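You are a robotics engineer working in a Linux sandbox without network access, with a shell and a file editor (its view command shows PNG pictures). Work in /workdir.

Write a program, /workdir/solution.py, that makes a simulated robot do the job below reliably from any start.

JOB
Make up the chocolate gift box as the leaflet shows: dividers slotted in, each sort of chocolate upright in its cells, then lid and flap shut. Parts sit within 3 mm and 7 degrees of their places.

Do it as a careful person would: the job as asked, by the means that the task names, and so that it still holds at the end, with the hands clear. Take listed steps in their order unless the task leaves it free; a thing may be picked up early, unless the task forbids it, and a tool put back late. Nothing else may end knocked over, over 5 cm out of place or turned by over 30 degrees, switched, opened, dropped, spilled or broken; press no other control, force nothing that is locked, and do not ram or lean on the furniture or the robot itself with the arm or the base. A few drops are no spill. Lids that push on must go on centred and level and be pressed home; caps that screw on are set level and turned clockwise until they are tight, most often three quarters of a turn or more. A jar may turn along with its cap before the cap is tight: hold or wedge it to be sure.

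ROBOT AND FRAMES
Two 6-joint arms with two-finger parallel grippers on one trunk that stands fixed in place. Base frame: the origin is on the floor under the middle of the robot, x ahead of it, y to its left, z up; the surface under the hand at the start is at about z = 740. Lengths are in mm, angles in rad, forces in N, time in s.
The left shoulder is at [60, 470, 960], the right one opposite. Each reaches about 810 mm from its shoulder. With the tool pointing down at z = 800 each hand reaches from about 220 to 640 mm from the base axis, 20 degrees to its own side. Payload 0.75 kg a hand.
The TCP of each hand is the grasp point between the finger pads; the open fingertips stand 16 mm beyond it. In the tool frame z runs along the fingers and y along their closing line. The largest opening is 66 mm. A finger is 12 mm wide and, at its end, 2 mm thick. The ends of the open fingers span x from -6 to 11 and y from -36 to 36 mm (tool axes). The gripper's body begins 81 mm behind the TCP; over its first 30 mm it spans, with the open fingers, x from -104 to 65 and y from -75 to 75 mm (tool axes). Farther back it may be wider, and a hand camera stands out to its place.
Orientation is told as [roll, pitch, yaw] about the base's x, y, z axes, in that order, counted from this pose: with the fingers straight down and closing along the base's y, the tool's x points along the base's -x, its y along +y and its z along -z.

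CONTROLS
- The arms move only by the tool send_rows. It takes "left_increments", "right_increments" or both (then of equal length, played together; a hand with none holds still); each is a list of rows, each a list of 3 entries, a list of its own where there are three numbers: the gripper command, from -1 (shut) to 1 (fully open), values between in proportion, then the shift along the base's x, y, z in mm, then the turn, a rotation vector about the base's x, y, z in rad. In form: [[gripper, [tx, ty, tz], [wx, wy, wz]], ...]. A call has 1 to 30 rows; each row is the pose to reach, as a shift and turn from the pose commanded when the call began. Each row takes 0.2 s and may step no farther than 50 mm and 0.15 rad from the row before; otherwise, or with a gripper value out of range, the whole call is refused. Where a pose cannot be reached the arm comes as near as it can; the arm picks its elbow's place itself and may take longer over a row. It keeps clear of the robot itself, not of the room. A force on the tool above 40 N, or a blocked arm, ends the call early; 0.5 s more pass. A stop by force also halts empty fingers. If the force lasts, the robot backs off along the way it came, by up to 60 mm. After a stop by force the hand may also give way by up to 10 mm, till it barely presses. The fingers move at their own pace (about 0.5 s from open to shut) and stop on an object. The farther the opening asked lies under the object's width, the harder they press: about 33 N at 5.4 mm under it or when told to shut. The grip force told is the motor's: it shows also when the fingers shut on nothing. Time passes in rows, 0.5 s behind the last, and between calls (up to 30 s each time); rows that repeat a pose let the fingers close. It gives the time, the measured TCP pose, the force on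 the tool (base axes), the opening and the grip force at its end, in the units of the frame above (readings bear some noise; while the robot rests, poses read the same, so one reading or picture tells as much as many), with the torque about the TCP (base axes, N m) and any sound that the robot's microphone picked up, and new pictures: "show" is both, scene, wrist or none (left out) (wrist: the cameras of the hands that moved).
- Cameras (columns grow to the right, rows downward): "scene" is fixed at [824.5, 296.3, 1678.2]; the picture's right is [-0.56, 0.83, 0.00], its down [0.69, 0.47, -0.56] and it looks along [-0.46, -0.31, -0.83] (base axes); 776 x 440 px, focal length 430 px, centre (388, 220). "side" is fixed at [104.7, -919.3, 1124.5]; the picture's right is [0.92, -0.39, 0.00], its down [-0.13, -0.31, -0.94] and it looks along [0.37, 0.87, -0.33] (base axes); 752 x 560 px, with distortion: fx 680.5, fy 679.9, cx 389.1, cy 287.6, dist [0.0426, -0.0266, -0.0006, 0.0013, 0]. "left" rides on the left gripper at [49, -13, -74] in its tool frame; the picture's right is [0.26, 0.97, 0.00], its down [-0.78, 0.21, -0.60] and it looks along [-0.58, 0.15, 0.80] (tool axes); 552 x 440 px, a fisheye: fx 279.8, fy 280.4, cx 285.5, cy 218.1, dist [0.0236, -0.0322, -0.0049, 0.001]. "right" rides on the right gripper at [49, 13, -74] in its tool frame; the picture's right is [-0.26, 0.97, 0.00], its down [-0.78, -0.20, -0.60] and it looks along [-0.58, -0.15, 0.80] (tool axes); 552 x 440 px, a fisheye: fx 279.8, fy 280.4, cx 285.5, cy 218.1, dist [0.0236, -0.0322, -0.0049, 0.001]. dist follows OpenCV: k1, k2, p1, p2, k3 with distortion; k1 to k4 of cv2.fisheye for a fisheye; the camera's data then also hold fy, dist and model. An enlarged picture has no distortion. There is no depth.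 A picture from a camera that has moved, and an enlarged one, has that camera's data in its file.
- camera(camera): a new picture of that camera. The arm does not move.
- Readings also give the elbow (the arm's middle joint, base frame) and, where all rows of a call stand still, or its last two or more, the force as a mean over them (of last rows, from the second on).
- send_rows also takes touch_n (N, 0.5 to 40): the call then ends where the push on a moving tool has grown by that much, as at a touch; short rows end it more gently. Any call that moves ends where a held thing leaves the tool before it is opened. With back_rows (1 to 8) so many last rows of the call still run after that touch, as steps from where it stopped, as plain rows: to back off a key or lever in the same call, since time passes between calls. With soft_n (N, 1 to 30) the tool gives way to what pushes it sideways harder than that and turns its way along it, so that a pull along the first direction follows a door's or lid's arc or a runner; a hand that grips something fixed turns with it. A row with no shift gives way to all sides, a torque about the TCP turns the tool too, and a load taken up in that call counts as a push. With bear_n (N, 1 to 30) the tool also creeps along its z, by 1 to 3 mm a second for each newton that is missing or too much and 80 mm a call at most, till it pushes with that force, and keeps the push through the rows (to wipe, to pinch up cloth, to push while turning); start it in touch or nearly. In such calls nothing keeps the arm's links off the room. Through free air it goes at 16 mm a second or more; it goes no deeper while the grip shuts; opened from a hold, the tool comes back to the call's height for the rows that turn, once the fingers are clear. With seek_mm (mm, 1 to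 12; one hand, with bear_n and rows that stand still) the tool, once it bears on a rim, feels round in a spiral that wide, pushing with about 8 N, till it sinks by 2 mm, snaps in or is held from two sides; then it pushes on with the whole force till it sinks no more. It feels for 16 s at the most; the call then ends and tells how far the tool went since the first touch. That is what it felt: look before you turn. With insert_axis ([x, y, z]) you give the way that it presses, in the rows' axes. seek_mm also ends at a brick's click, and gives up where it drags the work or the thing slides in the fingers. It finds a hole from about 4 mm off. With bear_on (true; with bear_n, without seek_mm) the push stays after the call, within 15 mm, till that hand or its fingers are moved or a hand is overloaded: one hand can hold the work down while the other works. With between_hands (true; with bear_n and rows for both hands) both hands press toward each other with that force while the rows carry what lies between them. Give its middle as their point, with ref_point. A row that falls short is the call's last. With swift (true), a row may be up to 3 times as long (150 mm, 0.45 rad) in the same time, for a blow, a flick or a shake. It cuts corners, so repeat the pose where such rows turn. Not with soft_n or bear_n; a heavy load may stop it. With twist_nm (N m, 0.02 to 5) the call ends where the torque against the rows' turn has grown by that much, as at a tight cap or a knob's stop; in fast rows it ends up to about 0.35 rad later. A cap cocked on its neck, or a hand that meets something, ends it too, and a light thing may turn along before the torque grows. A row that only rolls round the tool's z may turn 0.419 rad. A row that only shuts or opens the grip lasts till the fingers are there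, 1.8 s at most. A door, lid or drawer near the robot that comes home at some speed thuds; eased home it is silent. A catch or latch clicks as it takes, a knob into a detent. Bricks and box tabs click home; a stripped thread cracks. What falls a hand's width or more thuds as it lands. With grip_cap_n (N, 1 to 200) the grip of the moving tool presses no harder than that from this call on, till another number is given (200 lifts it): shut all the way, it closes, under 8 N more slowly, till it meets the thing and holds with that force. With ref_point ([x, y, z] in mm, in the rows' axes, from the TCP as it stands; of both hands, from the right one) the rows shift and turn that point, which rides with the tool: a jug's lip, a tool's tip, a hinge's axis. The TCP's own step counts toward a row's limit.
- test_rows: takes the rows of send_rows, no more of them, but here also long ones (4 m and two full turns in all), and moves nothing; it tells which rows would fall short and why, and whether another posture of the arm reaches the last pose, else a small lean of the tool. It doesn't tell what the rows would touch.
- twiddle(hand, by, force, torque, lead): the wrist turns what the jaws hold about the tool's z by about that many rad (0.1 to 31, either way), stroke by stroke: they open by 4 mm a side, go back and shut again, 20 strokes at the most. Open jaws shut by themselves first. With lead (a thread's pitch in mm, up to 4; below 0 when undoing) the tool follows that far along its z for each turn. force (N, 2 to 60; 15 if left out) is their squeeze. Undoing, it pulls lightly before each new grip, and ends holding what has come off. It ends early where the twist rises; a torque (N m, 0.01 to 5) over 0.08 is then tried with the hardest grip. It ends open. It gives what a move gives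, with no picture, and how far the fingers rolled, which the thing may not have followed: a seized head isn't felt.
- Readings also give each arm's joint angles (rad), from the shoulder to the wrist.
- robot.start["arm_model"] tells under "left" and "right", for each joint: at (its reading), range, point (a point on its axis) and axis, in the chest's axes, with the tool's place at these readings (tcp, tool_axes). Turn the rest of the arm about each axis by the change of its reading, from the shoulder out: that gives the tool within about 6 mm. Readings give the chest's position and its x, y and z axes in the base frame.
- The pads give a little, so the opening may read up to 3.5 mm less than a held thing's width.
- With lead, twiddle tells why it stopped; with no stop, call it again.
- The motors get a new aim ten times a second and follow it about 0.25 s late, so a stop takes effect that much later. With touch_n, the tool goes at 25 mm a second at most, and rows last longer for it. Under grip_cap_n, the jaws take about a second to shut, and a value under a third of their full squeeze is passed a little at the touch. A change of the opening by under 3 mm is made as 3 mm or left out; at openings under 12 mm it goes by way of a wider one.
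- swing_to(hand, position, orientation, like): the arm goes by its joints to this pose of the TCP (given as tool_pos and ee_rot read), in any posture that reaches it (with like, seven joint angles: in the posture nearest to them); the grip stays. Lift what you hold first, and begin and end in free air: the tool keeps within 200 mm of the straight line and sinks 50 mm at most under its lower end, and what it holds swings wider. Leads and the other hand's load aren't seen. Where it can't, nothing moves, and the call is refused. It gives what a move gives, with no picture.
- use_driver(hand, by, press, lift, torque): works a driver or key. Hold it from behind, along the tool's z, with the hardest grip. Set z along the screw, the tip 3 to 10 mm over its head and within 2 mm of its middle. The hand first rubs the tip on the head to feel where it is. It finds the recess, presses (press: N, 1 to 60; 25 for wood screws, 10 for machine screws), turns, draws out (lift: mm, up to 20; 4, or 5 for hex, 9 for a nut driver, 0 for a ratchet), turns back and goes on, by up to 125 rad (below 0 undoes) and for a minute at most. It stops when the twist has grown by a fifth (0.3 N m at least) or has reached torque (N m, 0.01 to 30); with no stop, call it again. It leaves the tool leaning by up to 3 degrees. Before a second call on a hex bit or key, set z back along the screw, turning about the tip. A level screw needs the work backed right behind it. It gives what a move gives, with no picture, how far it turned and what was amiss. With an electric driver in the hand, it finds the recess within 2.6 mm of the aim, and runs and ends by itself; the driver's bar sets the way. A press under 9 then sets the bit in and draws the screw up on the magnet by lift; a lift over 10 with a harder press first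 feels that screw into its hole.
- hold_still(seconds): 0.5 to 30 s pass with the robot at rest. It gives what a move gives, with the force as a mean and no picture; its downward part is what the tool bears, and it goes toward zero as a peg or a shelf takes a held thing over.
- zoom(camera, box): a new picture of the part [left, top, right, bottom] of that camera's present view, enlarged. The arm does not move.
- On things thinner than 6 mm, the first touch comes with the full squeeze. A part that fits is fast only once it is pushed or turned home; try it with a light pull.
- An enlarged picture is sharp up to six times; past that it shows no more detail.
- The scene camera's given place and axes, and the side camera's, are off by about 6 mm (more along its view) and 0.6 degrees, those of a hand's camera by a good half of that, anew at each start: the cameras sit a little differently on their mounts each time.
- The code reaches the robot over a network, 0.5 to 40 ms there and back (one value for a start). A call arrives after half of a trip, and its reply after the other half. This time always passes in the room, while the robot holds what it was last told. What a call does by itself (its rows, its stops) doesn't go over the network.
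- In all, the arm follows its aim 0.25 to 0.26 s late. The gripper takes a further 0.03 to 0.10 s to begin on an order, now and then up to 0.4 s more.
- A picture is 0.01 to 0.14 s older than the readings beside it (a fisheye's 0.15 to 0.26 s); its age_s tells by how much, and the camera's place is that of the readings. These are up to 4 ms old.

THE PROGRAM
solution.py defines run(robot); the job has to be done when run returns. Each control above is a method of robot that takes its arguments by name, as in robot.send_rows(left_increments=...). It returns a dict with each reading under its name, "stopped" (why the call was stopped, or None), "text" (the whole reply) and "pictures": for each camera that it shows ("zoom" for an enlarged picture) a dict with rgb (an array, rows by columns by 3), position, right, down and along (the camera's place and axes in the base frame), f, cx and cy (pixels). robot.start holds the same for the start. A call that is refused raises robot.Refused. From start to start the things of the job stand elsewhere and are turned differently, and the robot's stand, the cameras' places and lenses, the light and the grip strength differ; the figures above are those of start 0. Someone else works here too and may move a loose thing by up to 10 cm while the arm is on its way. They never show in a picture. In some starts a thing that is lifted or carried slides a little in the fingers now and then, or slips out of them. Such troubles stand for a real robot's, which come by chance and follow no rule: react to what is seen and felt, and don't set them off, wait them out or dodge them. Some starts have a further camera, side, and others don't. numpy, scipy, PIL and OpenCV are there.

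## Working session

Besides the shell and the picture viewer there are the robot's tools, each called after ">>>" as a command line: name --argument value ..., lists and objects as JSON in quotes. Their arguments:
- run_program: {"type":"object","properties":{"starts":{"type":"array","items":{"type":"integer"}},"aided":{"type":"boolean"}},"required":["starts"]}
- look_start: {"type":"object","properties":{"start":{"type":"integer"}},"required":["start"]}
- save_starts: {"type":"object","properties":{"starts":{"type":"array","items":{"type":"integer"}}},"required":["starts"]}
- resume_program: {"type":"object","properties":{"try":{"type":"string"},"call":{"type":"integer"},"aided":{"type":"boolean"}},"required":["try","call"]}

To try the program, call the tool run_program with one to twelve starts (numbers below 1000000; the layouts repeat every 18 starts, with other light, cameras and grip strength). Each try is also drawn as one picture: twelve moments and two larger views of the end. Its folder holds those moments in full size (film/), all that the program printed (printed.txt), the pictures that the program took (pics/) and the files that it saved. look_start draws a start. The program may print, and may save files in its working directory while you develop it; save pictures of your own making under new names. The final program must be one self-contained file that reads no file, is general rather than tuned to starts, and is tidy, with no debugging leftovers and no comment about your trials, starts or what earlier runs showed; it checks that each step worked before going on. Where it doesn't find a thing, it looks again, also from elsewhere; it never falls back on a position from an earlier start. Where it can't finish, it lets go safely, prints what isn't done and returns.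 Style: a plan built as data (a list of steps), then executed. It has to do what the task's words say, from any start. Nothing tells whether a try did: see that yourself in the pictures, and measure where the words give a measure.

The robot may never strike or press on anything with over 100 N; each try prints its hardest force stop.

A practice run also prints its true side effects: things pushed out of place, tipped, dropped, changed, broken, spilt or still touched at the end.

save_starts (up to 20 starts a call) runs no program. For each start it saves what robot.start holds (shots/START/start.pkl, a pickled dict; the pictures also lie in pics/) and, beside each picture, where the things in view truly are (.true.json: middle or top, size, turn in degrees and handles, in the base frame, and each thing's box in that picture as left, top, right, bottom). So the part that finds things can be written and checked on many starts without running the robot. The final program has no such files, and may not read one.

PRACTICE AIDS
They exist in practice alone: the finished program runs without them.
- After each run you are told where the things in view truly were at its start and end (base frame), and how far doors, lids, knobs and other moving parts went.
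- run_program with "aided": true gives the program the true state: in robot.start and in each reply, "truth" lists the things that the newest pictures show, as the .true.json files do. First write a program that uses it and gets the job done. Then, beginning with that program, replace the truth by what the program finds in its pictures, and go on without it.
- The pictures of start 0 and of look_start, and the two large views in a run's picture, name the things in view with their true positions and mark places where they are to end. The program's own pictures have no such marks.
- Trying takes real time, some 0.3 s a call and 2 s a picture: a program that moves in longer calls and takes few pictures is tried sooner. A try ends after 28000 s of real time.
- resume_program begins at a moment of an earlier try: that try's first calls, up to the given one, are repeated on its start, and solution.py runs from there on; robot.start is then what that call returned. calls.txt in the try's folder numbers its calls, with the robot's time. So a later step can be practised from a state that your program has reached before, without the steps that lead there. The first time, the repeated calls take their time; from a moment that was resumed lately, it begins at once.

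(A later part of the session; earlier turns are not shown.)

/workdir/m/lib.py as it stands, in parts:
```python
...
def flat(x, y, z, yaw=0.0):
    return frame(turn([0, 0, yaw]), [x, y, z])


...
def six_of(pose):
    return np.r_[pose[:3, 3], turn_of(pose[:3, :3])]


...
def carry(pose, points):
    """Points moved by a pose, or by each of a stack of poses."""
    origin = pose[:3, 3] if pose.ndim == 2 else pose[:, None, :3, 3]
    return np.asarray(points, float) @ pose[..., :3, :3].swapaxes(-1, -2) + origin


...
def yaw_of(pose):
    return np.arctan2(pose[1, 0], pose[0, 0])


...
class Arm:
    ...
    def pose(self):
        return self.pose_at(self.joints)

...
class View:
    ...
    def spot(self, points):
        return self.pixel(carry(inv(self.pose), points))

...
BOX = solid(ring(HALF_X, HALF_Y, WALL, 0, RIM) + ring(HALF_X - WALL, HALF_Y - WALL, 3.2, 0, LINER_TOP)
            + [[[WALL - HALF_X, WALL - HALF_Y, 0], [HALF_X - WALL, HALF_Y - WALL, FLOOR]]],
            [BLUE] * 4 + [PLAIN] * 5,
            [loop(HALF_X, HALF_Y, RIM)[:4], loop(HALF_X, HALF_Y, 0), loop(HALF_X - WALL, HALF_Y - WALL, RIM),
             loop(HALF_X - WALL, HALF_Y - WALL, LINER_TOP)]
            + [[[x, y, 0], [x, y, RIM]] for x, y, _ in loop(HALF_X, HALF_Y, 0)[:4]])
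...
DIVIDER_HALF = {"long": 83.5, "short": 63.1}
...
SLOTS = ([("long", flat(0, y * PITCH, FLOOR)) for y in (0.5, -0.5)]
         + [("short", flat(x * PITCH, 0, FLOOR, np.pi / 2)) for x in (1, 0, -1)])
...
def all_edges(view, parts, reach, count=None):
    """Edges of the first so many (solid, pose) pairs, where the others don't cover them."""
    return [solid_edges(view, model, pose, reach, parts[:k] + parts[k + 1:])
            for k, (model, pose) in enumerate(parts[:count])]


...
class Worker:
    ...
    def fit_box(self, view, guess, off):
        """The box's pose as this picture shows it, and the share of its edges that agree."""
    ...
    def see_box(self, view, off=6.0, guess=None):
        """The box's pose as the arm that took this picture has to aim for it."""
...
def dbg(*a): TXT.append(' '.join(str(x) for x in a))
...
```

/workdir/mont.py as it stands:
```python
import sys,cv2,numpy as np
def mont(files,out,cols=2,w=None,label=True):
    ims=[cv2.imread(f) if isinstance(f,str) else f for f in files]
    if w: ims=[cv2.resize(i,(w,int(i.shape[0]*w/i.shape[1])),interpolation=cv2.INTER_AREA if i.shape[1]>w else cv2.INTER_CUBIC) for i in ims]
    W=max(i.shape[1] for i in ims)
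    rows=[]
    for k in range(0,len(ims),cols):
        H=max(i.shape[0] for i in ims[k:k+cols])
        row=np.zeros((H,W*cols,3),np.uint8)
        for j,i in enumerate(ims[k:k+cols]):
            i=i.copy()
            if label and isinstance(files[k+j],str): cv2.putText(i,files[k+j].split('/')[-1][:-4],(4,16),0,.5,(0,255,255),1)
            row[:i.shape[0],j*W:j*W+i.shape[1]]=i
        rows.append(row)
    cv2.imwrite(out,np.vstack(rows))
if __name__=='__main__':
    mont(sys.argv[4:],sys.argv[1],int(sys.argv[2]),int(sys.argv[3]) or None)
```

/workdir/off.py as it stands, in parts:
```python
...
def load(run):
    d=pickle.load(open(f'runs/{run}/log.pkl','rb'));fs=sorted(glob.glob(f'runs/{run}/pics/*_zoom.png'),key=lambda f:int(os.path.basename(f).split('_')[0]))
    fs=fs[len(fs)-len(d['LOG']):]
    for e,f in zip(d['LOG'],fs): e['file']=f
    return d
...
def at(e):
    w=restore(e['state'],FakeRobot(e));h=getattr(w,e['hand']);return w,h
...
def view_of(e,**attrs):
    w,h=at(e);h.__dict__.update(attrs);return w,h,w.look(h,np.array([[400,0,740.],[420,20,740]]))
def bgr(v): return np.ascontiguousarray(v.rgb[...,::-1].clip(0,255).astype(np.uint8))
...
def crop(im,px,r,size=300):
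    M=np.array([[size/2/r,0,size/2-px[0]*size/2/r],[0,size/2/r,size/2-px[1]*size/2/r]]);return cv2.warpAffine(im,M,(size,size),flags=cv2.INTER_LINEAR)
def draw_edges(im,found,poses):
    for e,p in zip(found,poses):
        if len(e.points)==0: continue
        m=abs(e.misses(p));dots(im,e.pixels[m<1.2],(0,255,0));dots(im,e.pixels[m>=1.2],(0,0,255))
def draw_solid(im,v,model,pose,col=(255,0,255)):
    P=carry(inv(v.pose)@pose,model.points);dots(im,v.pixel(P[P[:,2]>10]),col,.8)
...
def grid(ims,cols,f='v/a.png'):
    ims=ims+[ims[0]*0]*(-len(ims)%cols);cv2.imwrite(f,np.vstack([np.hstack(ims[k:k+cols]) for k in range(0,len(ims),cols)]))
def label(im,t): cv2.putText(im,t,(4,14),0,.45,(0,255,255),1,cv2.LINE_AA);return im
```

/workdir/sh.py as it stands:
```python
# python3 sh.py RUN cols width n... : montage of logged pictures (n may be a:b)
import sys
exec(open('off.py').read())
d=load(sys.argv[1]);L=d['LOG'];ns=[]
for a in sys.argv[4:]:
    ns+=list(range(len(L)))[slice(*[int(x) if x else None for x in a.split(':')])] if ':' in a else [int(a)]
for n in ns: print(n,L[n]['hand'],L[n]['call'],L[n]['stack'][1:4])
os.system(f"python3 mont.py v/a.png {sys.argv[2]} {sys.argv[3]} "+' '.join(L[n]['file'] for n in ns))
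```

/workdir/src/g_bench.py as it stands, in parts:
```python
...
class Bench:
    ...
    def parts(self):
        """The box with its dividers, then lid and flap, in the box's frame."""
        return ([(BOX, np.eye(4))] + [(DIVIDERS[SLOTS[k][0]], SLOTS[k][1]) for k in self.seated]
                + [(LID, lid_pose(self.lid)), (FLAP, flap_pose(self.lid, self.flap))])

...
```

View /workdir/runs/032_start0/film.png

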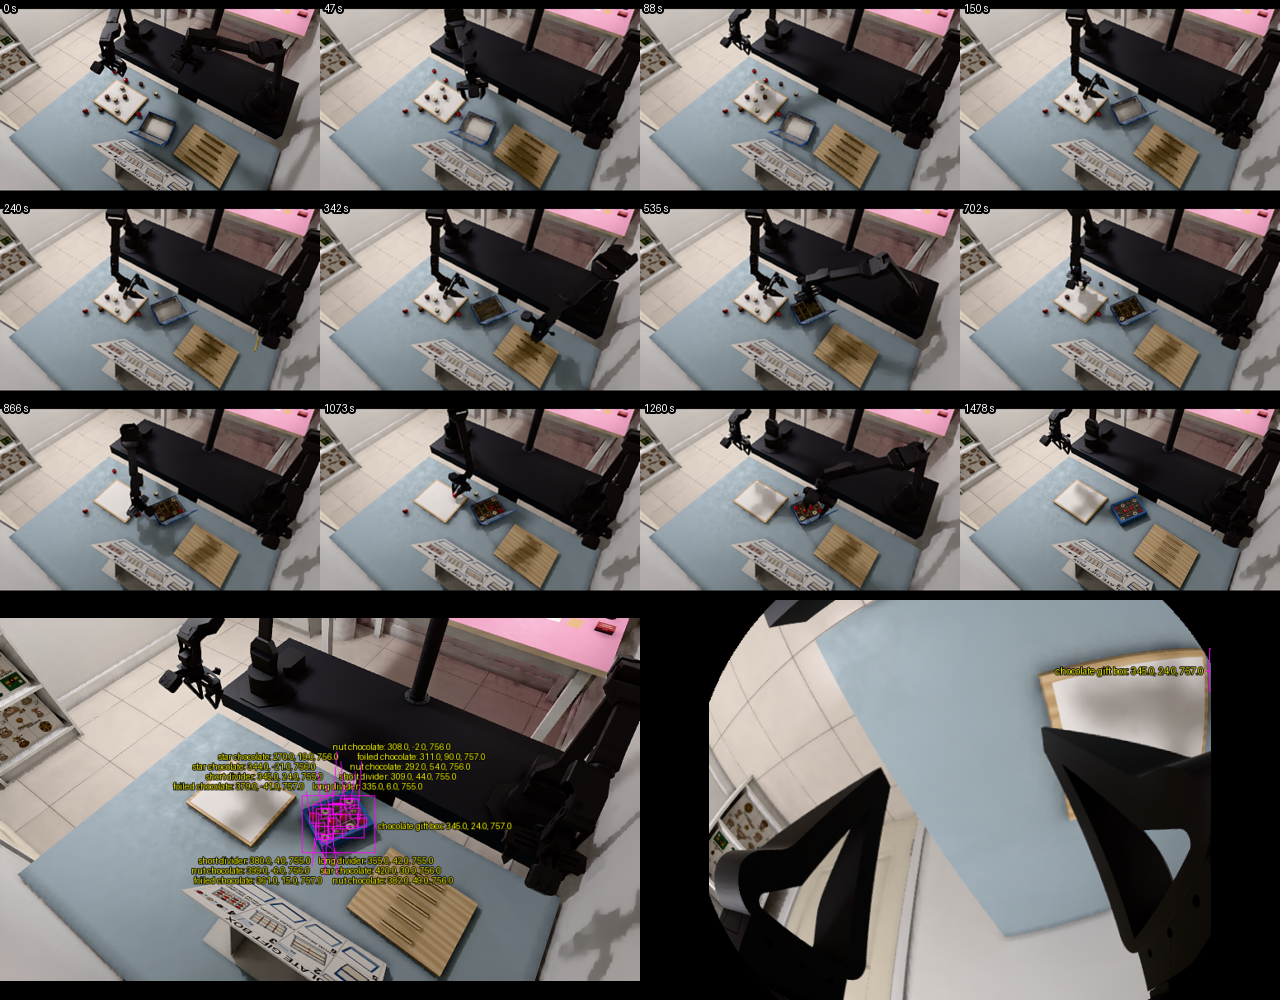

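```bash
cd /workdir && sed -n '/== near/,/== div4/p' runs/032_start0/dbg.txt | grep -v "settle" | cut -c1-150 | sed 's/np.float64//g'
```

```text
== near call 62 pic 21 t 143.9 real 98 cpu 7
2 ['l', 'l', 's', 's', 's'] 11 [332.6  21.1] -30
      grip right 66.0 66.1 0.1 [ 296.6 -481.9  934.7] call 63
      grip left 0.0 2.0 20.2 [478.4 321.6 784.3] call 71
   shares [(139, 166), (70, 77)]
   miss [ 1.2  3.9 53.8] [  -1.2   -0.1   27.1    0.6    0.7 -179. ] 2.0
   shares [(57, 160), (65, 81)]
!! Trouble("the divider isn't in the hand as it should be") ['seat_divider', 'insert_divider', 'see_held_divider'] call 80 pic 26
      grip right 66.0 66.1 0.0 [348.2   3.6 890. ] call 87
!! Trouble("the box isn't where it was") ['seat_divider', 'insert_divider', 'see_held_divider', 'see_box'] call 92 pic 29
      grip right 66.0 66.1 0.0 [347.4  20.5 889.7] call 99
   shares [(150, 164), (72, 80)]
   miss [ 5.6  6.8 44.6] [ -0.6   1.3  37.6   8.6  -1.1 178.1] 2.0
   shares [(131, 165), (66, 80)]
   miss [ 1.4  0.2 50. ] [ -0.2   0.7  28.6   1.   -1.  178.5] 2.0
   shares [(148, 165), (71, 77)]
   miss [ 0.8  0.7 36.9] [ -0.9   0.2  28.    0.3  -0.8 178.9] 2.0
   shares [(142, 165), (68, 77)]
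   miss [ 0.1  0.9 26.8] [ -1.    0.1  27.5   0.1  -0.7 179. ] 2.0
   shares [(122, 159), (71, 75)]
   miss [ 0.2  1.1 21.2] [  -1.6    0.1   27.4    3.4    0.6 -178.9] 2.0
   shares [(141, 164), (72, 78)]
   miss [ 0.2  0.9 26.3] [  -1.9    0.    27.3    4.4    0.5 -178.9] 2.0
   shares [(133, 160), (67, 77)]
   miss [ 0.5  0.5 15.2] [  -1.8   -0.1   27.1    4.6    0.5 -178.9] 2.0
   down [0.  0.6 0.3]
      grip left 12.0 11.9 0.2 [346.3  35.4 772.5] call 126
== div0 call 127 pic 44 t 277.0 real 259 cpu 10
      grip right 66.0 66.1 0.1 [ 361.8 -134.3  849.2] call 128
      grip left 0.0 1.8 21.4 [519.8 318.7 785.4] call 137
   shares [(137, 165), (73, 75)]
   miss [ 2.3  8.  53.1] [  -1.2    0.    27.3    1.1    0.1 -179. ] 1.8
   shares [(145, 159), (75, 77)]
   miss [ 0.   0.9 34.7] [  -1.2    0.    27.4    1.     0.1 -179. ] 1.8
   shares [(144, 163), (76, 77)]
   miss [ 0.   0.2 26.8] [  -1.1   -0.    27.5    0.9    0.2 -179. ] 1.8
   shares [(133, 153), (72, 76)]
   miss [ 0.4  0.5 16. ] [  -1.     0.    27.6    0.6    0.2 -178.9] 1.8
   down [0.2 0.1 0.2]
      grip left 12.0 11.9 0.0 [324.1   4.2 773. ] call 155
== div1 call 156 pic 53 t 327.6 real 315 cpu 11
      grip right 66.0 66.1 0.1 [ 356.7 -139.8  850.4] call 157
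      grip left 0.0 1.4 19.9 [350.3 330.9 783.5] call 170
   shares [(99, 101), (54, 57)]
   miss [ 4.2  3.9 46.8] [  -1.9    0.    26.1   -1.8    0.1 -178.9] 1.4
   shares [(88, 95), (54, 57)]
   miss [ 0.1  0.3 35.9] [  -1.9   -0.1   25.9   -1.8    0.2 -178.9] 1.4
   shares [(89, 95), (55, 57)]
   miss [ 2.5  1.  30.4] [  -2.3   -0.1   25.7    0.7    0.2 -178.8] 1.4
   shares [(93, 97), (54, 57)]
   miss [ 0.8  0.3 37.2] [  -2.5   -0.1   25.6    2.     0.1 -178.8] 1.4
   shares [(88, 95), (55, 57)]
   miss [ 0.2  2.  27.7] [  -2.6   -0.1   25.5    1.7    0.1 -178.9] 1.4
   shares [(83, 87), (54, 57)]
   miss [ 0.2  3.8 22.4] [  -2.5   -0.1   25.2    1.     0.2 -178.9] 1.4
   shares [(85, 92), (55, 57)]
   miss [ 0.2  0.1 25.6] [  -2.5   -0.1   25.4    1.2    0.2 -178.9] 1.4
   shares [(84, 86), (55, 57)]
   miss [ 0.2  3.3 22.4] [  -2.4   -0.1   25.3    0.4    0.2 -179. ] 1.4
   shares [(83, 92), (55, 57)]
   miss [ 0.   0.3 25.9] [  -2.4   -0.1   25.2    0.7    0.2 -178.9] 1.4
   shares [(82, 86), (54, 56)]
   miss [ 0.2  6.2 22.6] [  -2.3   -0.1   25.2    0.     0.3 -179. ] 1.4
   shares [(85, 90), (55, 56)]
   miss [ 0.   0.8 25.1] [  -2.3   -0.1   25.2    0.1    0.2 -179. ] 1.4
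   shares [(86, 87), (54, 56)]
   miss [ 0.5  5.5 22.7] [  -2.3   -0.1   25.1   -0.4    0.2 -179. ] 1.4
   shares [(88, 94), (56, 57)]
!! Trouble("the divider doesn't go into its slots") ['seat_divider', 'insert_divider'] call 220 pic 80
      grip right 66.0 66.1 0.1 [344.4   6.8 889. ] call 227
   shares [(87, 95), (57, 57)]
   miss [ 8.8  2.  43.3] [  -2.5   -0.    25.4    0.2    0.2 -178.9] 1.4
   shares [(90, 96), (57, 57)]
   miss [ 0.1  0.3 35. ] [  -2.3   -0.    25.4    0.     0.2 -178.9] 1.4
   shares [(89, 94), (55, 57)]
   miss [ 0.5  1.4 27.1] [  -2.2   -0.1   25.4   -0.4    0.2 -178.8] 1.4
   shares [(66, 69), (47, 51)]
   miss [ 0.5  0.8 14.1] [  -2.1   -0.    25.3   -0.7    0.2 -178.8] 1.4
   down [1. 1. 0.]
      grip left 12.0 11.5 0.1 [366.2  -0.7 769.9] call 243
== div2 call 244 pic 89 t 470.4 real 488 cpu 17
      grip right 66.0 66.1 0.1 [ 363.6 -139.9  850.1] call 245
      grip left 0.0 1.4 20.1 [390.8 326.6 783.9] call 254
   shares [(110, 121), (53, 58)]
   miss [ 3.2  0.8 47.3] [  -0.4   -0.    26.7    0.4   -0.1 -178.9] 1.4
   shares [(104, 112), (54, 58)]
   miss [ 0.9  0.7 35.8] [  -0.4   -0.    26.7    0.3   -0.1 -178.9] 1.4
   shares [(109, 115), (55, 58)]
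   miss [ 2.7  1.6 30.8] [  -1.    -0.1   26.6    4.    -0.1 -178.7] 1.4
   shares [(103, 111), (52, 58)]
   miss [ 1.   1.4 36.6] [  -1.1   -0.1   26.7    5.    -0.1 -178.8] 1.4
   shares [(96, 109), (53, 57)]
   miss [ 0.4  0.7 25.4] [  -1.1   -0.1   26.5    4.7   -0.1 -178.8] 1.4
   shares [(79, 90), (52, 53)]
   miss [ 0.1  0.6 14.5] [  -1.1   -0.1   26.5    4.7   -0.1 -178.9] 1.4
   down [0.1 1.2 0.4]
      grip left 12.0 11.5 0.0 [332.5  15.3 771.9] call 283
== div3 call 284 pic 102 t 534.6 real 561 cpu 20
      grip right 66.0 66.1 0.0 [ 353.6 -143.   847.7] call 285
      grip left 0.0 1.4 20.6 [434.4 324.8 784. ] call 293
   shares [(116, 129), (56, 58)]
   miss [ 1.4  1.5 47. ] [  -1.1    0.1   27.2    0.2   -0.1 -179. ] 1.4
   shares [(121, 128), (55, 58)]
   miss [ 0.6  0.7 34.4] [  -1.     0.    27.     0.4   -0.1 -179. ] 1.4
   shares [(111, 126), (54, 57)]
   miss [ 0.5  1.3 25.2] [  -0.8   -0.    27.    -0.4   -0.1 -179. ] 1.4
   shares [(82, 98), (49, 52)]
   miss [ 0.3  0.1 14.8] [  -0.7    0.    27.    -0.5   -0.1 -179. ] 1.4
   down [0.5 1.4 0. ]
      grip left 12.0 11.5 0.0 [296.7  34.9 772.5] call 310
== div4 call 311 pic 111 t 584.0 real 613 cpu 23
```

```bash
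cd /workdir && python3 sh.py 032_start0 4 450 22:30 >/dev/null; grep -n "" runs/032_start0/calls.txt | sed -n 95,112p | cut -c1-200
```

```text
95:95 225.9 s send_rows
96:96 232.4 s send_rows
97:97 233.2 s send_rows
98:98 233.2 s zoom
99:99 234.3 s send_rows
100:100 239.7 s send_rows
101:101 246.3 s send_rows
102:102 247.7 s send_rows
103:103 247.7 s zoom
104:104 247.7 s zoom
105:105 249.7 s send_rows
106:106 251.0 s send_rows
107:107 251.0 s zoom
108:108 251.0 s zoom
109:109 252.9 s send_rows
110:110 254.2 s send_rows
111:111 254.2 s zoom
112:112 254.2 s zoom
```

View /workdir/v/a.png

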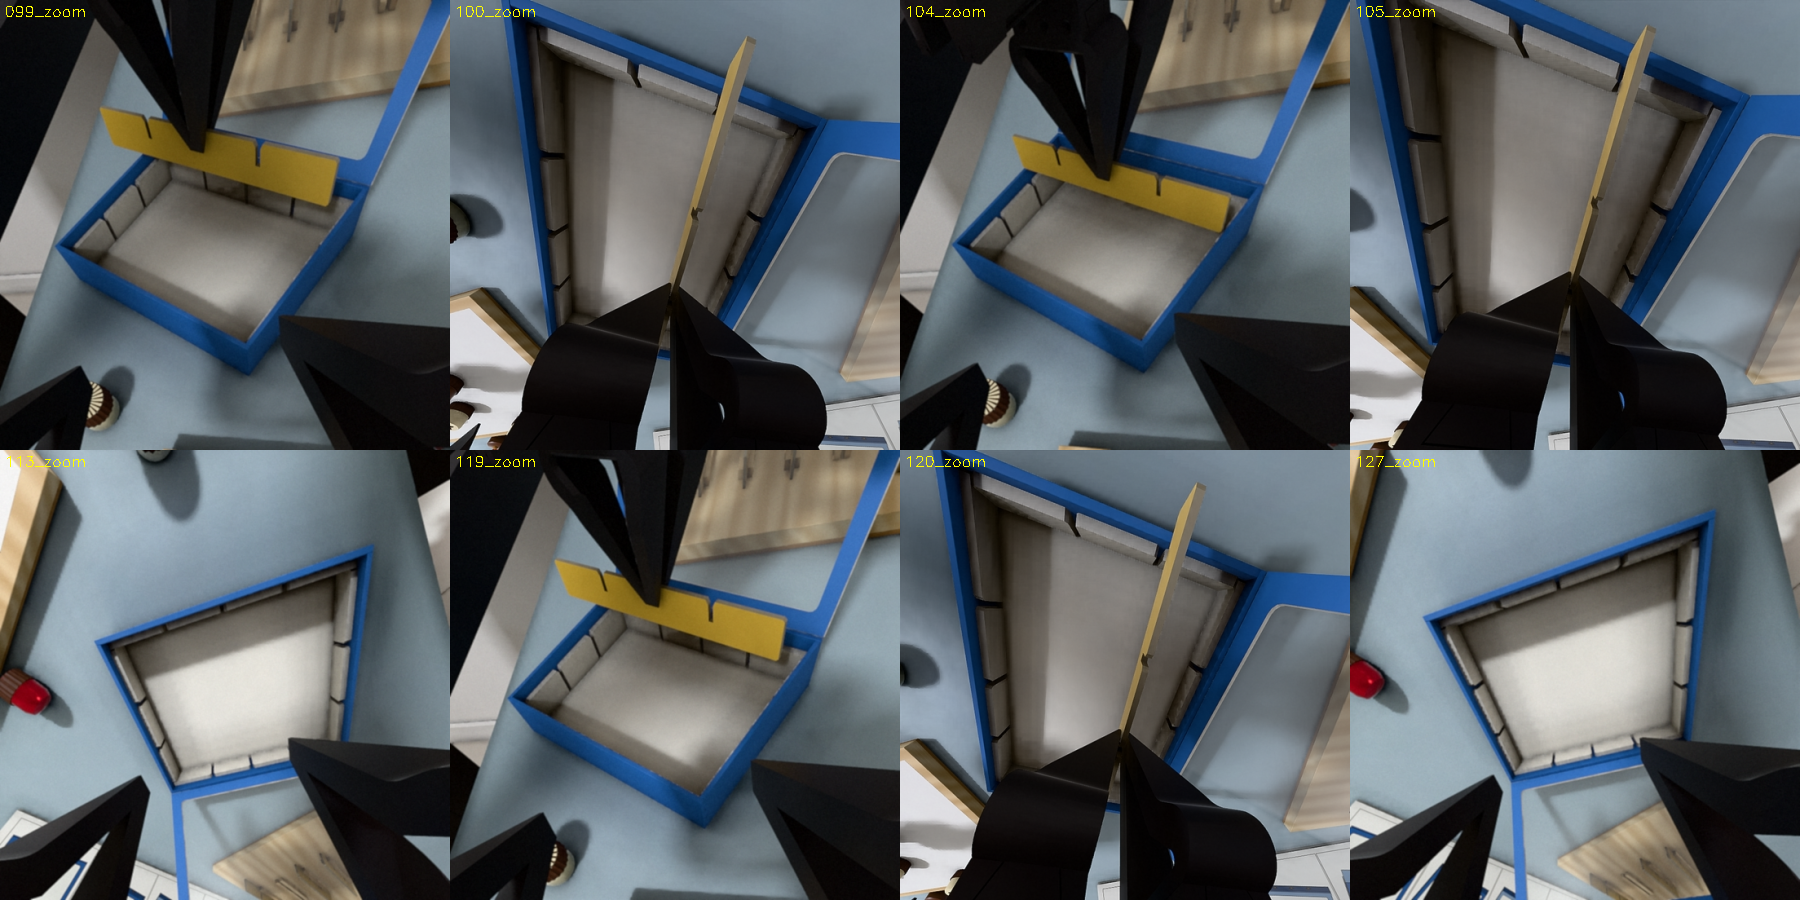

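```bash
cd /workdir && cat > t32.py <<'EOF'
# python3 t32.py RUN n.. : box fits in single pictures (with edges)
import sys
exec(open('off.py').read())
d=load(sys.argv[1]);L=d['LOG'];ims=[]
for n in map(int,sys.argv[2:]):
    w,h,v=view_of(L[n]);b=w.bench
    for off in (6,18):
        box,share=w.fit_box(v,b.box,off);print(n,h.name,off,round(share,2),six_of(inv(b.box)@box)*[1,1,1,57,57,57])
        im=bgr(v);parts=[(m,inv(v.pose)@box@p) for m,p in b.parts()]
        draw_solid(im,v,BOX,b.box,(0,255,255));draw_edges(im,all_edges(v,parts,3,len(parts)-2),[p for _,p in parts]);ims.append(label(im,f'{n} {off} {share:.2f}'))
grid([cv2.resize(i,(480,480)) for i in ims],4)
EOF
python3 t32.py 032_start0 23 25 27 28
```

```text
23 left 6 0.95 [ 4.1  1.4  0.9  0.4  0.  -0. ]
23 left 18 0.95 [ 4.1  1.4  0.9  0.4  0.  -0. ]
25 left 6 0.96 [0.9 2.1 1.2 0.3 0.  0. ]
25 left 18 0.96 [0.9 2.1 1.2 0.3 0.  0. ]
27 right 6 0.48 [ 0.2 16.9 -7.5 -1.  -0.1 -0.5]
27 right 18 0.58 [  9.  -12.8   9.5   1.1  -8.1  -3. ]
28 left 6 0.97 [ 2.8 -2.4  0.7  0.3  0.1 -0.2]
28 left 18 0.97 [ 2.8 -2.4  0.7  0.4  0.1 -0.3]
```

View /workdir/v/a.png

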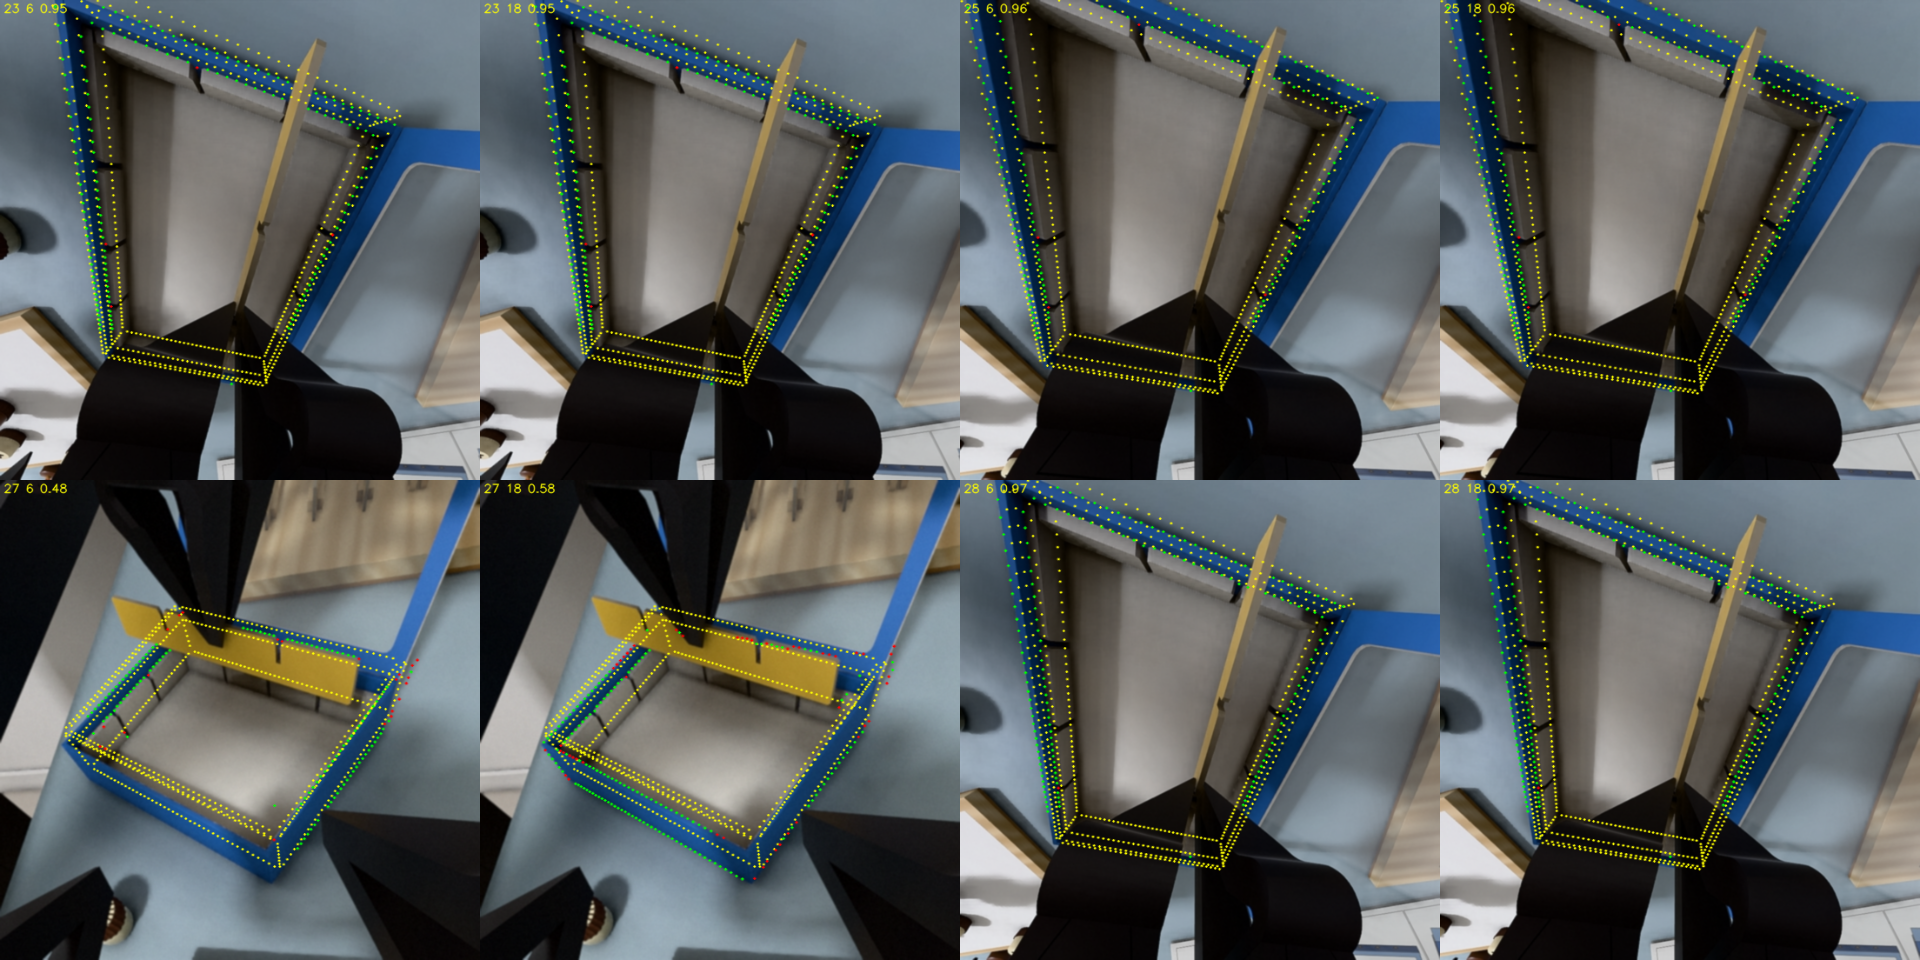

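```bash
cd /workdir && cat > t33.py <<'EOF'
# python3 t33.py RUN a b : replay see_held_divider for picture pairs, signed misses
import sys
exec(open('off.py').read())
d=load(sys.argv[1]);L=d['LOG'];ims=[];box=None
a,b_=int(sys.argv[2]),int(sys.argv[3])
for n in range(a,b_,2):
    w0,h0,v0=view_of(L[n]);w,h,v1=view_of(L[n+1]);nxt=at(L[n+2])[0] if n+2<len(L) else w
    slot=len(w.bench.seated);kind,place=SLOTS[slot]
    b0=w.see_box(v0);b1=w.see_box(v1)
    hold=nxt.left.hold if nxt.left.hold is not None else h.hold
    P=inv(b1@place)@h.pose@hold
    ends=carry(P,[[s*DIVIDER_HALF[kind],0,0] for s in(-1,1)])
    print(n,'call',L[n]['call'],'ends',ends[0],ends[1],'boxR',b0[:3,3],np.degrees(yaw_of(b0)).round(1),'boxL',b1[:3,3],np.degrees(yaw_of(b1)).round(1),'roll',np.degrees(np.arcsin(P[1,2])).round(1),'q',h.joints.round(2).tolist() if n==a else '')
    c=carry(b0@place,[0,0,22])
    ims.append(label(crop(bgr(v0)*1.0,v0.spot(c),110,480).clip(0,255).astype(np.uint8),str(n)))
    c=(h.pose@hold@flat(0,0,0))[:3,3];far=max(carry(h.pose@hold,[[s*50,0,0] for s in(-1,1)]),key=lambda p:(inv(h.pose)@np.r_[p,1])[0])
    ims.append(label(crop((bgr(v1)/255.)**.7*255,v1.spot(far),150,480).astype(np.uint8),str(n+1)))
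if len(sys.argv)>4: ims=[ims[int(k)-a] for k in sys.argv[4:]]
grid(ims,4)
EOF
python3 t33.py 032_start0 54 80 64 65 68 69 72 73 76 77
```

```text
54 call 175 ends [-67.2   3.9  43.8] [58.9  2.5 46.8] boxR [329.8  13.5 733.4] -30.5 boxL [330.2  17.7 741.4] -29.9 roll -0.0 q [-1.01, 0.94, 0.88, 0.03, 1.3, 1.1]
56 call 181 ends [-63.1  -0.   35.5] [63.1  0.1 35.7] boxR [329.9  13.4 733.4] -30.5 boxL [330.2  17.7 741.6] -30.0 roll -0.2 q 
58 call 184 ends [-65.6  -1.1  30.2] [60.5 -1.  26.1] boxR [330.   13.4 733.4] -30.5 boxL [330.1  17.5 741.7] -29.9 roll 0.2 q 
60 call 190 ends [-63.9   0.2  37.1] [62.3 -0.  35.4] boxR [330.3  13.6 733.6] -30.4 boxL [330.5  18.  741.7] -29.8 roll 0.0 q 
62 call 193 ends [-62.9  -1.8  27.5] [63.3 -2.2 27.3] boxR [330.4  13.6 733.6] -30.4 boxL [330.7  17.6 741.6] -29.7 roll -0.1 q 
64 call 196 ends [-63.3  -3.8  21.7] [62.9 -3.7 22.4] boxR [330.7  13.  733.6] -30.2 boxL [331.   17.1 741.6] -29.6 roll 0.7 q 
66 call 199 ends [-63.3  -0.1  25.5] [62.9 -0.1 25.4] boxR [330.7  13.  733.7] -30.3 boxL [331.1  16.9 741.7] -29.6 roll -0.1 q 
68 call 202 ends [-62.9  -3.3  21.7] [63.3 -2.7 22.4] boxR [331.3  12.4 733.8] -30.2 boxL [331.5  16.2 741.6] -29.5 roll 0.7 q 
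70 call 205 ends [-63.1   0.   25.7] [63.1 -0.3 25.8] boxR [331.9  13.  734.4] -30.3 boxL [331.6  16.7 741.8] -29.5 roll -0.3 q 
72 call 208 ends [-63.3  -6.2  22.5] [62.9 -5.7 22.3] boxR [331.8  11.4 734.4] -30.2 boxL [331.8  15.1 741.7] -29.5 roll 1.2 q 
74 call 212 ends [-63.1  -0.7  25. ] [63.1 -0.9 25. ] boxR [331.7  11.3 734.3] -30.3 boxL [331.5  14.9 741.7] -29.5 roll -0.2 q 
76 call 215 ends [-63.2  -5.6  23.2] [63.  -5.  22.8] boxR [331.6  10.1 734.3] -30.3 boxL [331.2  13.8 741.5] -29.7 roll 1.5 q 
78 call 219 ends [-63.6  -1.6  28.8] [62.6 -1.4 27.8] boxR [331.2   9.6 734.3] -30.5 boxL [331.   13.5 741.6] -29.7 roll 0.4 q 
```

View /workdir/v/a.png

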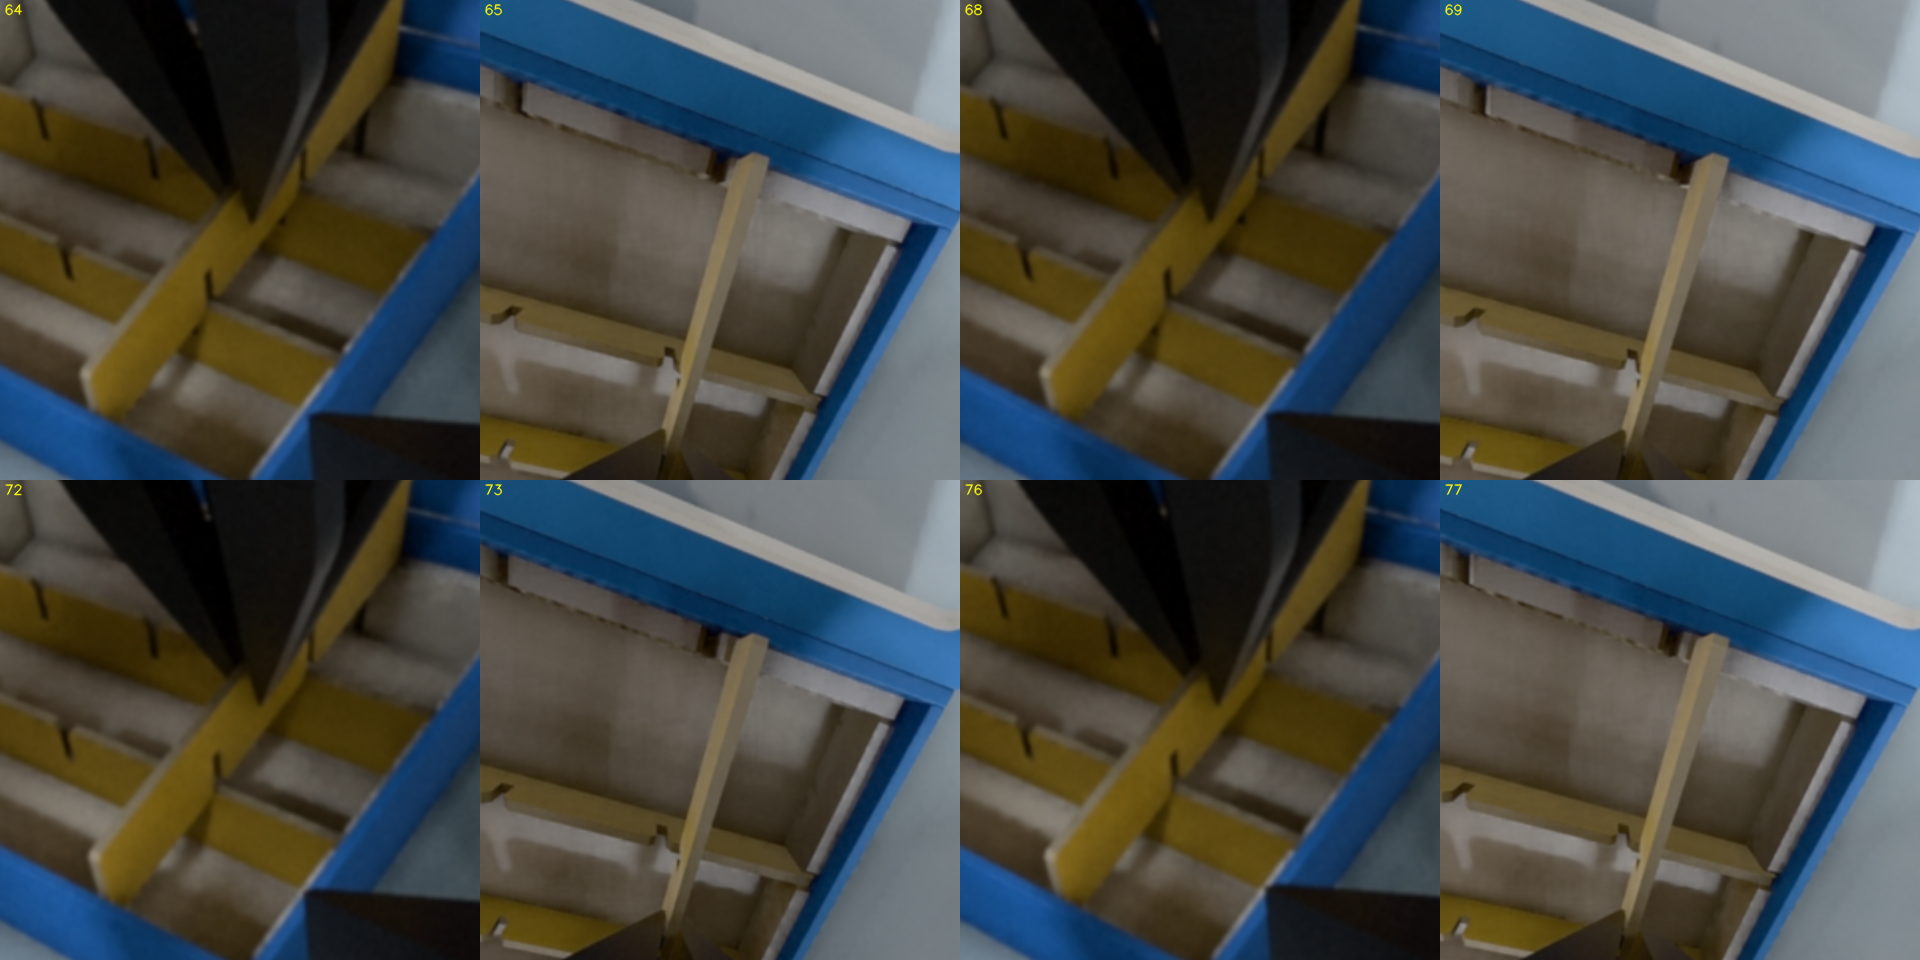

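```bash
cd /workdir && cat > t34.py <<'EOF'
# python3 t34.py RUN.. : compact divider insertion history (lengthwise/sideways/height)
import sys,re
for run in sys.argv[1:]:
    print(run);line=''
    for l in open(f'runs/{run}/dbg.txt'):
        m=re.match(r'\s+miss \[([^\]]*)\]',l)
        if m: a=[float(x) for x in m.group(1).split()];line+=f' {a[0]:.1f}/{a[1]:.1f}/{a[2]:.0f}'
        elif l.startswith('!!') and 'divider' in l: line+=' !!'
        elif l.startswith('== div'): print('  ',l[3:7],line);line=''
EOF
python3 t34.py 032_start5 032_start12 032_start17 027_start3 026_start3 025_start3
```

```text
032_start5
   div0  2.1/3.4/53 0.3/0.6/34 0.6/1.0/30 1.2/0.4/36 0.4/1.1/26 0.1/0.3/14
   div1  3.0/8.4/56 0.3/0.2/35 2.2/1.8/26 0.3/0.5/20 0.2/1.0/27 0.2/0.1/14
   div2  3.3/8.0/44 0.5/1.0/34 0.1/0.3/27 0.0/0.4/15
   div3  2.4/2.1/50 0.4/0.6/35 0.4/0.3/26 0.3/0.2/16
   div4  8.7/6.6/49 0.9/0.9/35 0.4/0.4/26 0.2/0.3/16
032_start12
   div0  2.3/2.8/55 0.0/1.0/36 0.4/0.9/27 0.5/0.4/13
   div1  2.0/7.9/55 0.3/0.6/35 1.2/0.2/30 1.1/0.6/35 3.1/0.8/31 0.8/0.4/35 1.1/0.7/30 1.6/0.8/35 2.2/1.5/31 1.3/0.9/36 2.5/1.2/31 0.8/0.4/35 !! 2.3/0.6/58 0.7/0.7/34 0.2/0.1/26 0.5/0.8/14
   div2  0.3/0.9/49 0.1/0.5/35 0.3/2.7/24 0.0/1.1/28 0.1/0.4/17
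   div3  0.9/3.2/49 0.3/0.6/34 0.3/0.2/26 0.2/0.6/14
   div4  4.5/3.3/52 0.4/2.3/34 0.6/2.0/26 0.3/0.4/16
032_start17
   div0  6.1/5.5/51 0.3/0.2/35 0.0/0.3/26 0.3/0.1/14
   div1  4.6/8.5/50 0.6/0.7/34 0.1/1.2/26 0.3/0.5/14
   div2  1.0/3.1/44 1.2/0.5/35 0.0/0.3/26 0.0/0.6/15
   div3  4.9/4.8/47 0.5/1.2/35 0.5/0.2/24 0.1/0.1/16
   div4  !! !! !! !! 5.8/1.2/46 0.5/0.2/34 0.4/0.6/26 0.3/0.3/15
027_start3
   div2  0.3/9.2/49 0.0/0.8/35 0.8/0.7/25 0.1/1.3/14
   div3  3.0/0.9/51 0.4/0.5/35 1.0/0.9/26 0.6/0.5/14
   div4  5.4/8.2/53 0.6/0.7/36 0.0/0.6/26 0.2/0.4/14
026_start3
025_start3
```

```bash
cd /workdir && for r in 023 024 025 026; do echo $r; grep -h "miss \[" runs/${r}_start3/dbg.txt | grep -v want | cut -c1-30 | tr -s ' ' | tr '\n' ' ' | sed 's/miss//g'; echo; done; grep -n "def insert_divider" -A32 runs/025_start3/solution.py | cut -c1-150; python3 t33.py 032_start12 33 57 37 38 41 42 45 46 49 50
```

```text
023

024

025

026

1480:def insert_divider(work, hand, slot):
1481-    kind, place = SLOTS[slot]
1482-    places = np.array([place, place @ flat(0, 0, 0, np.pi)])
1483-    place = places[work.rate(hand, work.bench.box @ places @ inv(hand.hold), hand.balls()[:-len(hand.held_balls)],
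1484-                             least=-2, ample=8).argmin()]
1485-
1486-    def goal(lift):
1487-        return box @ shifted(place, lift * UP) @ inv(hand.hold)
1488-
1489-    box = work.bench.box
1490-    work.travel(hand, goal(52))
1491-    box = see_held_divider(work, hand)
1492-    # Each stage: the height to go to, and how far off it may be there lengthwise and sideways.
1493-    stages, stage = [(35, 0.9, 1.5), (25.5, 1.2, 0.8), (12, 2, 2), (-1.5, 2, 2)], 0
1494-    for _ in range(14):
1495-        lift, lengthwise, sideways = stages[stage]
1496-        free = stage < 2
1497-        if free:
1498-            hand.settle(goal(lift), across=0.45, along=1.5, roll=0.004)
1499-        else:
1500-            hand.move(goal(lift), step=4, learn=False)
1501-        box = see_held_divider(work, hand, box)
1502-        miss = divider_miss(kind, box @ place, hand.pose @ hand.hold)
1503-        dbg("   stage", stage, miss, hand.error(goal(lift)) * [1, 1, 1000, 1000], six_of(hand.hold @ frame(tool_turn(0)))*[1,1,1,57,57,57], hand.
1504-        if (miss < [lengthwise, sideways, max(lift + 5, 1.5)]).all():
1505-            stage += 1
1506-        elif stage == 2 and miss[2] > 19:
1507-            hand.move(goal(35), learn=False)
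1508-            stage = 0
1509-        if stage == len(stages):
1510-            break
1511-    else:
1512-        raise Trouble("the divider doesn't go into its slots")
33 call 111 ends [83.9  0.7 34.6] [-83.1   0.4  35.3] boxR [331.1  20.  734.2] -39.9 boxL [335.2  21.4 740.6] -40.2 roll 0.0 q [-1.04, 0.82, 1.15, -0.04, 1.2, -0.37]
35 call 114 ends [84.7 -0.1 30.1] [-82.2   0.3  27.2] boxR [331.5  19.3 734. ] -39.7 boxL [335.6  20.6 740.6] -40.0 roll 0.4 q 
37 call 117 ends [84.7  0.2 35.1] [-82.3  -0.6  35.1] boxR [330.3  20.  733.9] -40.1 boxL [334.6  21.4 740.4] -40.4 roll 0.3 q 
39 call 120 ends [86.7 -0.1 30.5] [-80.3   0.8  26.5] boxR [330.4  19.8 733.7] -40.1 boxL [334.8  21.  740.7] -40.3 roll 0.2 q 
41 call 123 ends [84.4 -0.3 35.3] [-82.6   0.3  33.9] boxR [330.3  19.8 733.6] -40.0 boxL [334.7  21.3 740.3] -40.4 roll 0.0 q 
43 call 126 ends [84.7 -0.7 30.1] [-82.3  -0.3  27.6] boxR [330.9  18.5 733.4] -39.8 boxL [335.8  19.9 740.5] -40.1 roll 0.4 q 
45 call 129 ends [85.2  0.9 35.1] [-81.8   0.   35.4] boxR [330.1  19.1 733.4] -40.1 boxL [334.7  20.3 740.5] -40.4 roll 0.3 q 
47 call 132 ends [85.7  0.2 30.7] [-81.3   1.6  28.5] boxR [330.   19.1 733.2] -40.0 boxL [334.6  20.4 740.5] -40.4 roll -0.0 q 
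49 call 136 ends [84.9  1.1 35.9] [-82.1   0.8  34.8] boxR [329.4  19.4 733.2] -40.2 boxL [334.   20.5 740.5] -40.5 roll 0.0 q 
51 call 139 ends [89.8 -1.1 30.8] [-77.2   0.5  29.2] boxR [329.3  19.5 732.8] -40.2 boxL [331.4  22.9 740.3] -40.4 roll 0.5 q 
53 call 142 ends [84.4  0.  35. ] [-82.6   0.4  34.5] boxR [329.3  19.4 732.8] -40.2 boxL [334.1  20.5 740.3] -40.5 roll 0.3 q 
55 call 145 ends [85.3  0.9 25. ] [-81.6   1.1  21.2] boxR [328.5  13.  746.8] -39.8 boxL [334.4  19.7 740.6] -40.3 roll 0.3 q 
```

```bash
cd /workdir && for r in 023 024 025 026; do echo $r; grep -h "stage\|== div\|!!" runs/${r}_start3/dbg.txt | sed 's/\] \[.*//; s/stage//; s/call.*//' | tr -s ' ' | tr '\n' ';' | cut -c1-1200; echo; done
```

```text
023

024
 0 [ 0.3 1.3 35.5; 1 [ 0.5 0.6 25.3; 2 [ 0.7 0.6 13.8; 3 [0.1 0.3 0.5;== div0 ; 0 [ 1.2 0.6 35.5; 0 [ 0.4 0.3 35.5; 1 [ 1.5 0.8 31.7; 1 [ 0.5 0.2 26.1; 2 [ 0.8 0.2 12. ; 3 [0.9 0.2 0.1;== div1 ;

025
 0 [ 0.8 0.9 34.2; 1 [ 0.1 0.7 26.7; 2 [ 0.8 0.6 21.7; 0 [ 2.1 1.5 35.9; 0 [ 1.4 0.9 34.5; 0 [ 0. 0.3 35.1; 1 [ 0. 1.3 23.9; 1 [ 0.3 1.6 25.1; 1 [ 0.7 0.6 25.7;

026
```

```bash
cd /workdir && sed -n '/== near/,/== div0/p' runs/032_start17/dbg.txt | head -2; sed -n '/== choc5 /,/== choc9/p' runs/032_start17/dbg.txt | grep -v "settle" | sed 's/np.float64//g' | cut -c1-160
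```

```text
== near call 76 pic 23 t 171.5 real 122 cpu 8
2 ['l', 'l', 's', 's'] 11 [330.9  44.2] -30
== choc5 call 437 pic 127 t 902.7 real 763 cpu 45
   see foil [ 531.3 -188.5  753.6] [0. 0. 1.] 1.3387313533467022 1.8 ('right', (-7.0), 44)
      grip right 0.0 26.2 5.1 [ 529.8 -188.   774.6] call 443
   hold [-0.2  0.1  0.2] [-7.5 -7.2] 1.0 1
   hold [ 0.1 -0.  -0.1] [-7.2 -7.2] 0.93 1
   cell [-1.5  1.5  2.2  0.4  0.3 -0. ] 26.2 yaw 135
      grip right 29.8 30.2 0.0 [317.1  49.8 779.7] call 458
   placed 5 foil [-0.2 -1.9] 1.0 1.09 [('foil', [315.0, 47.0, 757.0], 0)]
    1007.2 heard: thud
== choc6 call 496 pic 141 t 1016.7 real 865 cpu 52
   see star [ 274.3 -249.1  752.6] [-0.  0.  1.] 1.2396822451858043 2.0 ('right', (7.0), 44)
      grip right 0.0 24.6 4.8 [ 274.9 -250.4  774.2] call 502
   hold [-1.1  0.2  1.1] [7.5 7.5] 1.0 1
   hold [-0.1  0.   0.2] [7.5 7.6] 0.94 1
   cell [-1.1 -0.6  1.1  0.   0.2 -0.1] 24.6 yaw 45
      grip right 28.2 28.6 0.1 [265.5  32.7 779.7] call 516
   placed 8 star [ 0.5 -1. ] 0.98 0.57 [('star', [257.0, 30.0, 756.0], 0)]
== choc7 call 519 pic 145 t 1064.5 real 903 cpu 53
   see foil [ 455.7 -268.9  768.7] [ 0. -0.  1.] 0.28976882927338465 1.7 ('right', (-7.0), 44)
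      grip right 0.0 26.1 7.2 [ 453.8 -270.3  787.1] call 525
   hold [-0.3  0.  -2. ] [-7.5 -7.2] 1.0 1
   hold [-0.  -0.2  0.7] [-7.2 -7.6] 0.95 1
   cell [-0.3  0.3  6.3  0.1 -0.  -0.1] 26.1 yaw 45
      grip right 29.7 30.1 0.0 [351.   27.3 782.7] call 537
   placed 6 foil [ 0.1 -0.4] 0.99 1.09 [('foil', [348.0, 26.0, 757.0], 0)]
== choc8 call 540 pic 149 t 1100.7 real 934 cpu 55
   see nut [ 491.9 -326.5  767.1] [ 0. -0.  1.] 1.3634468589457356 1.8 ('right', (-7.0), 44)
      grip right 0.0 26.4 4.3 [ 491.4 -326.7  789.8] call 546
   hold [0.5 0.  0.5] [-7.5 -7.4] 1.0 1
   hold [-0.1 -0.2  0.5] [-7.4 -7.4] 0.94 1
   cell [-1.1 -0.7  3.7 -0.1  0.2  0.2] 26.4 yaw 45
      grip right 30.0 30.4 0.1 [385.9   5.2 782.3] call 558
   placed 7 nut [-0.1 -1.8] 0.99 1.05 [('nut ', [383.0, 5.0, 756.0], 0)]
== choc9 call 597 pic 163 t 1214.9 real 1028 cpu 60
```

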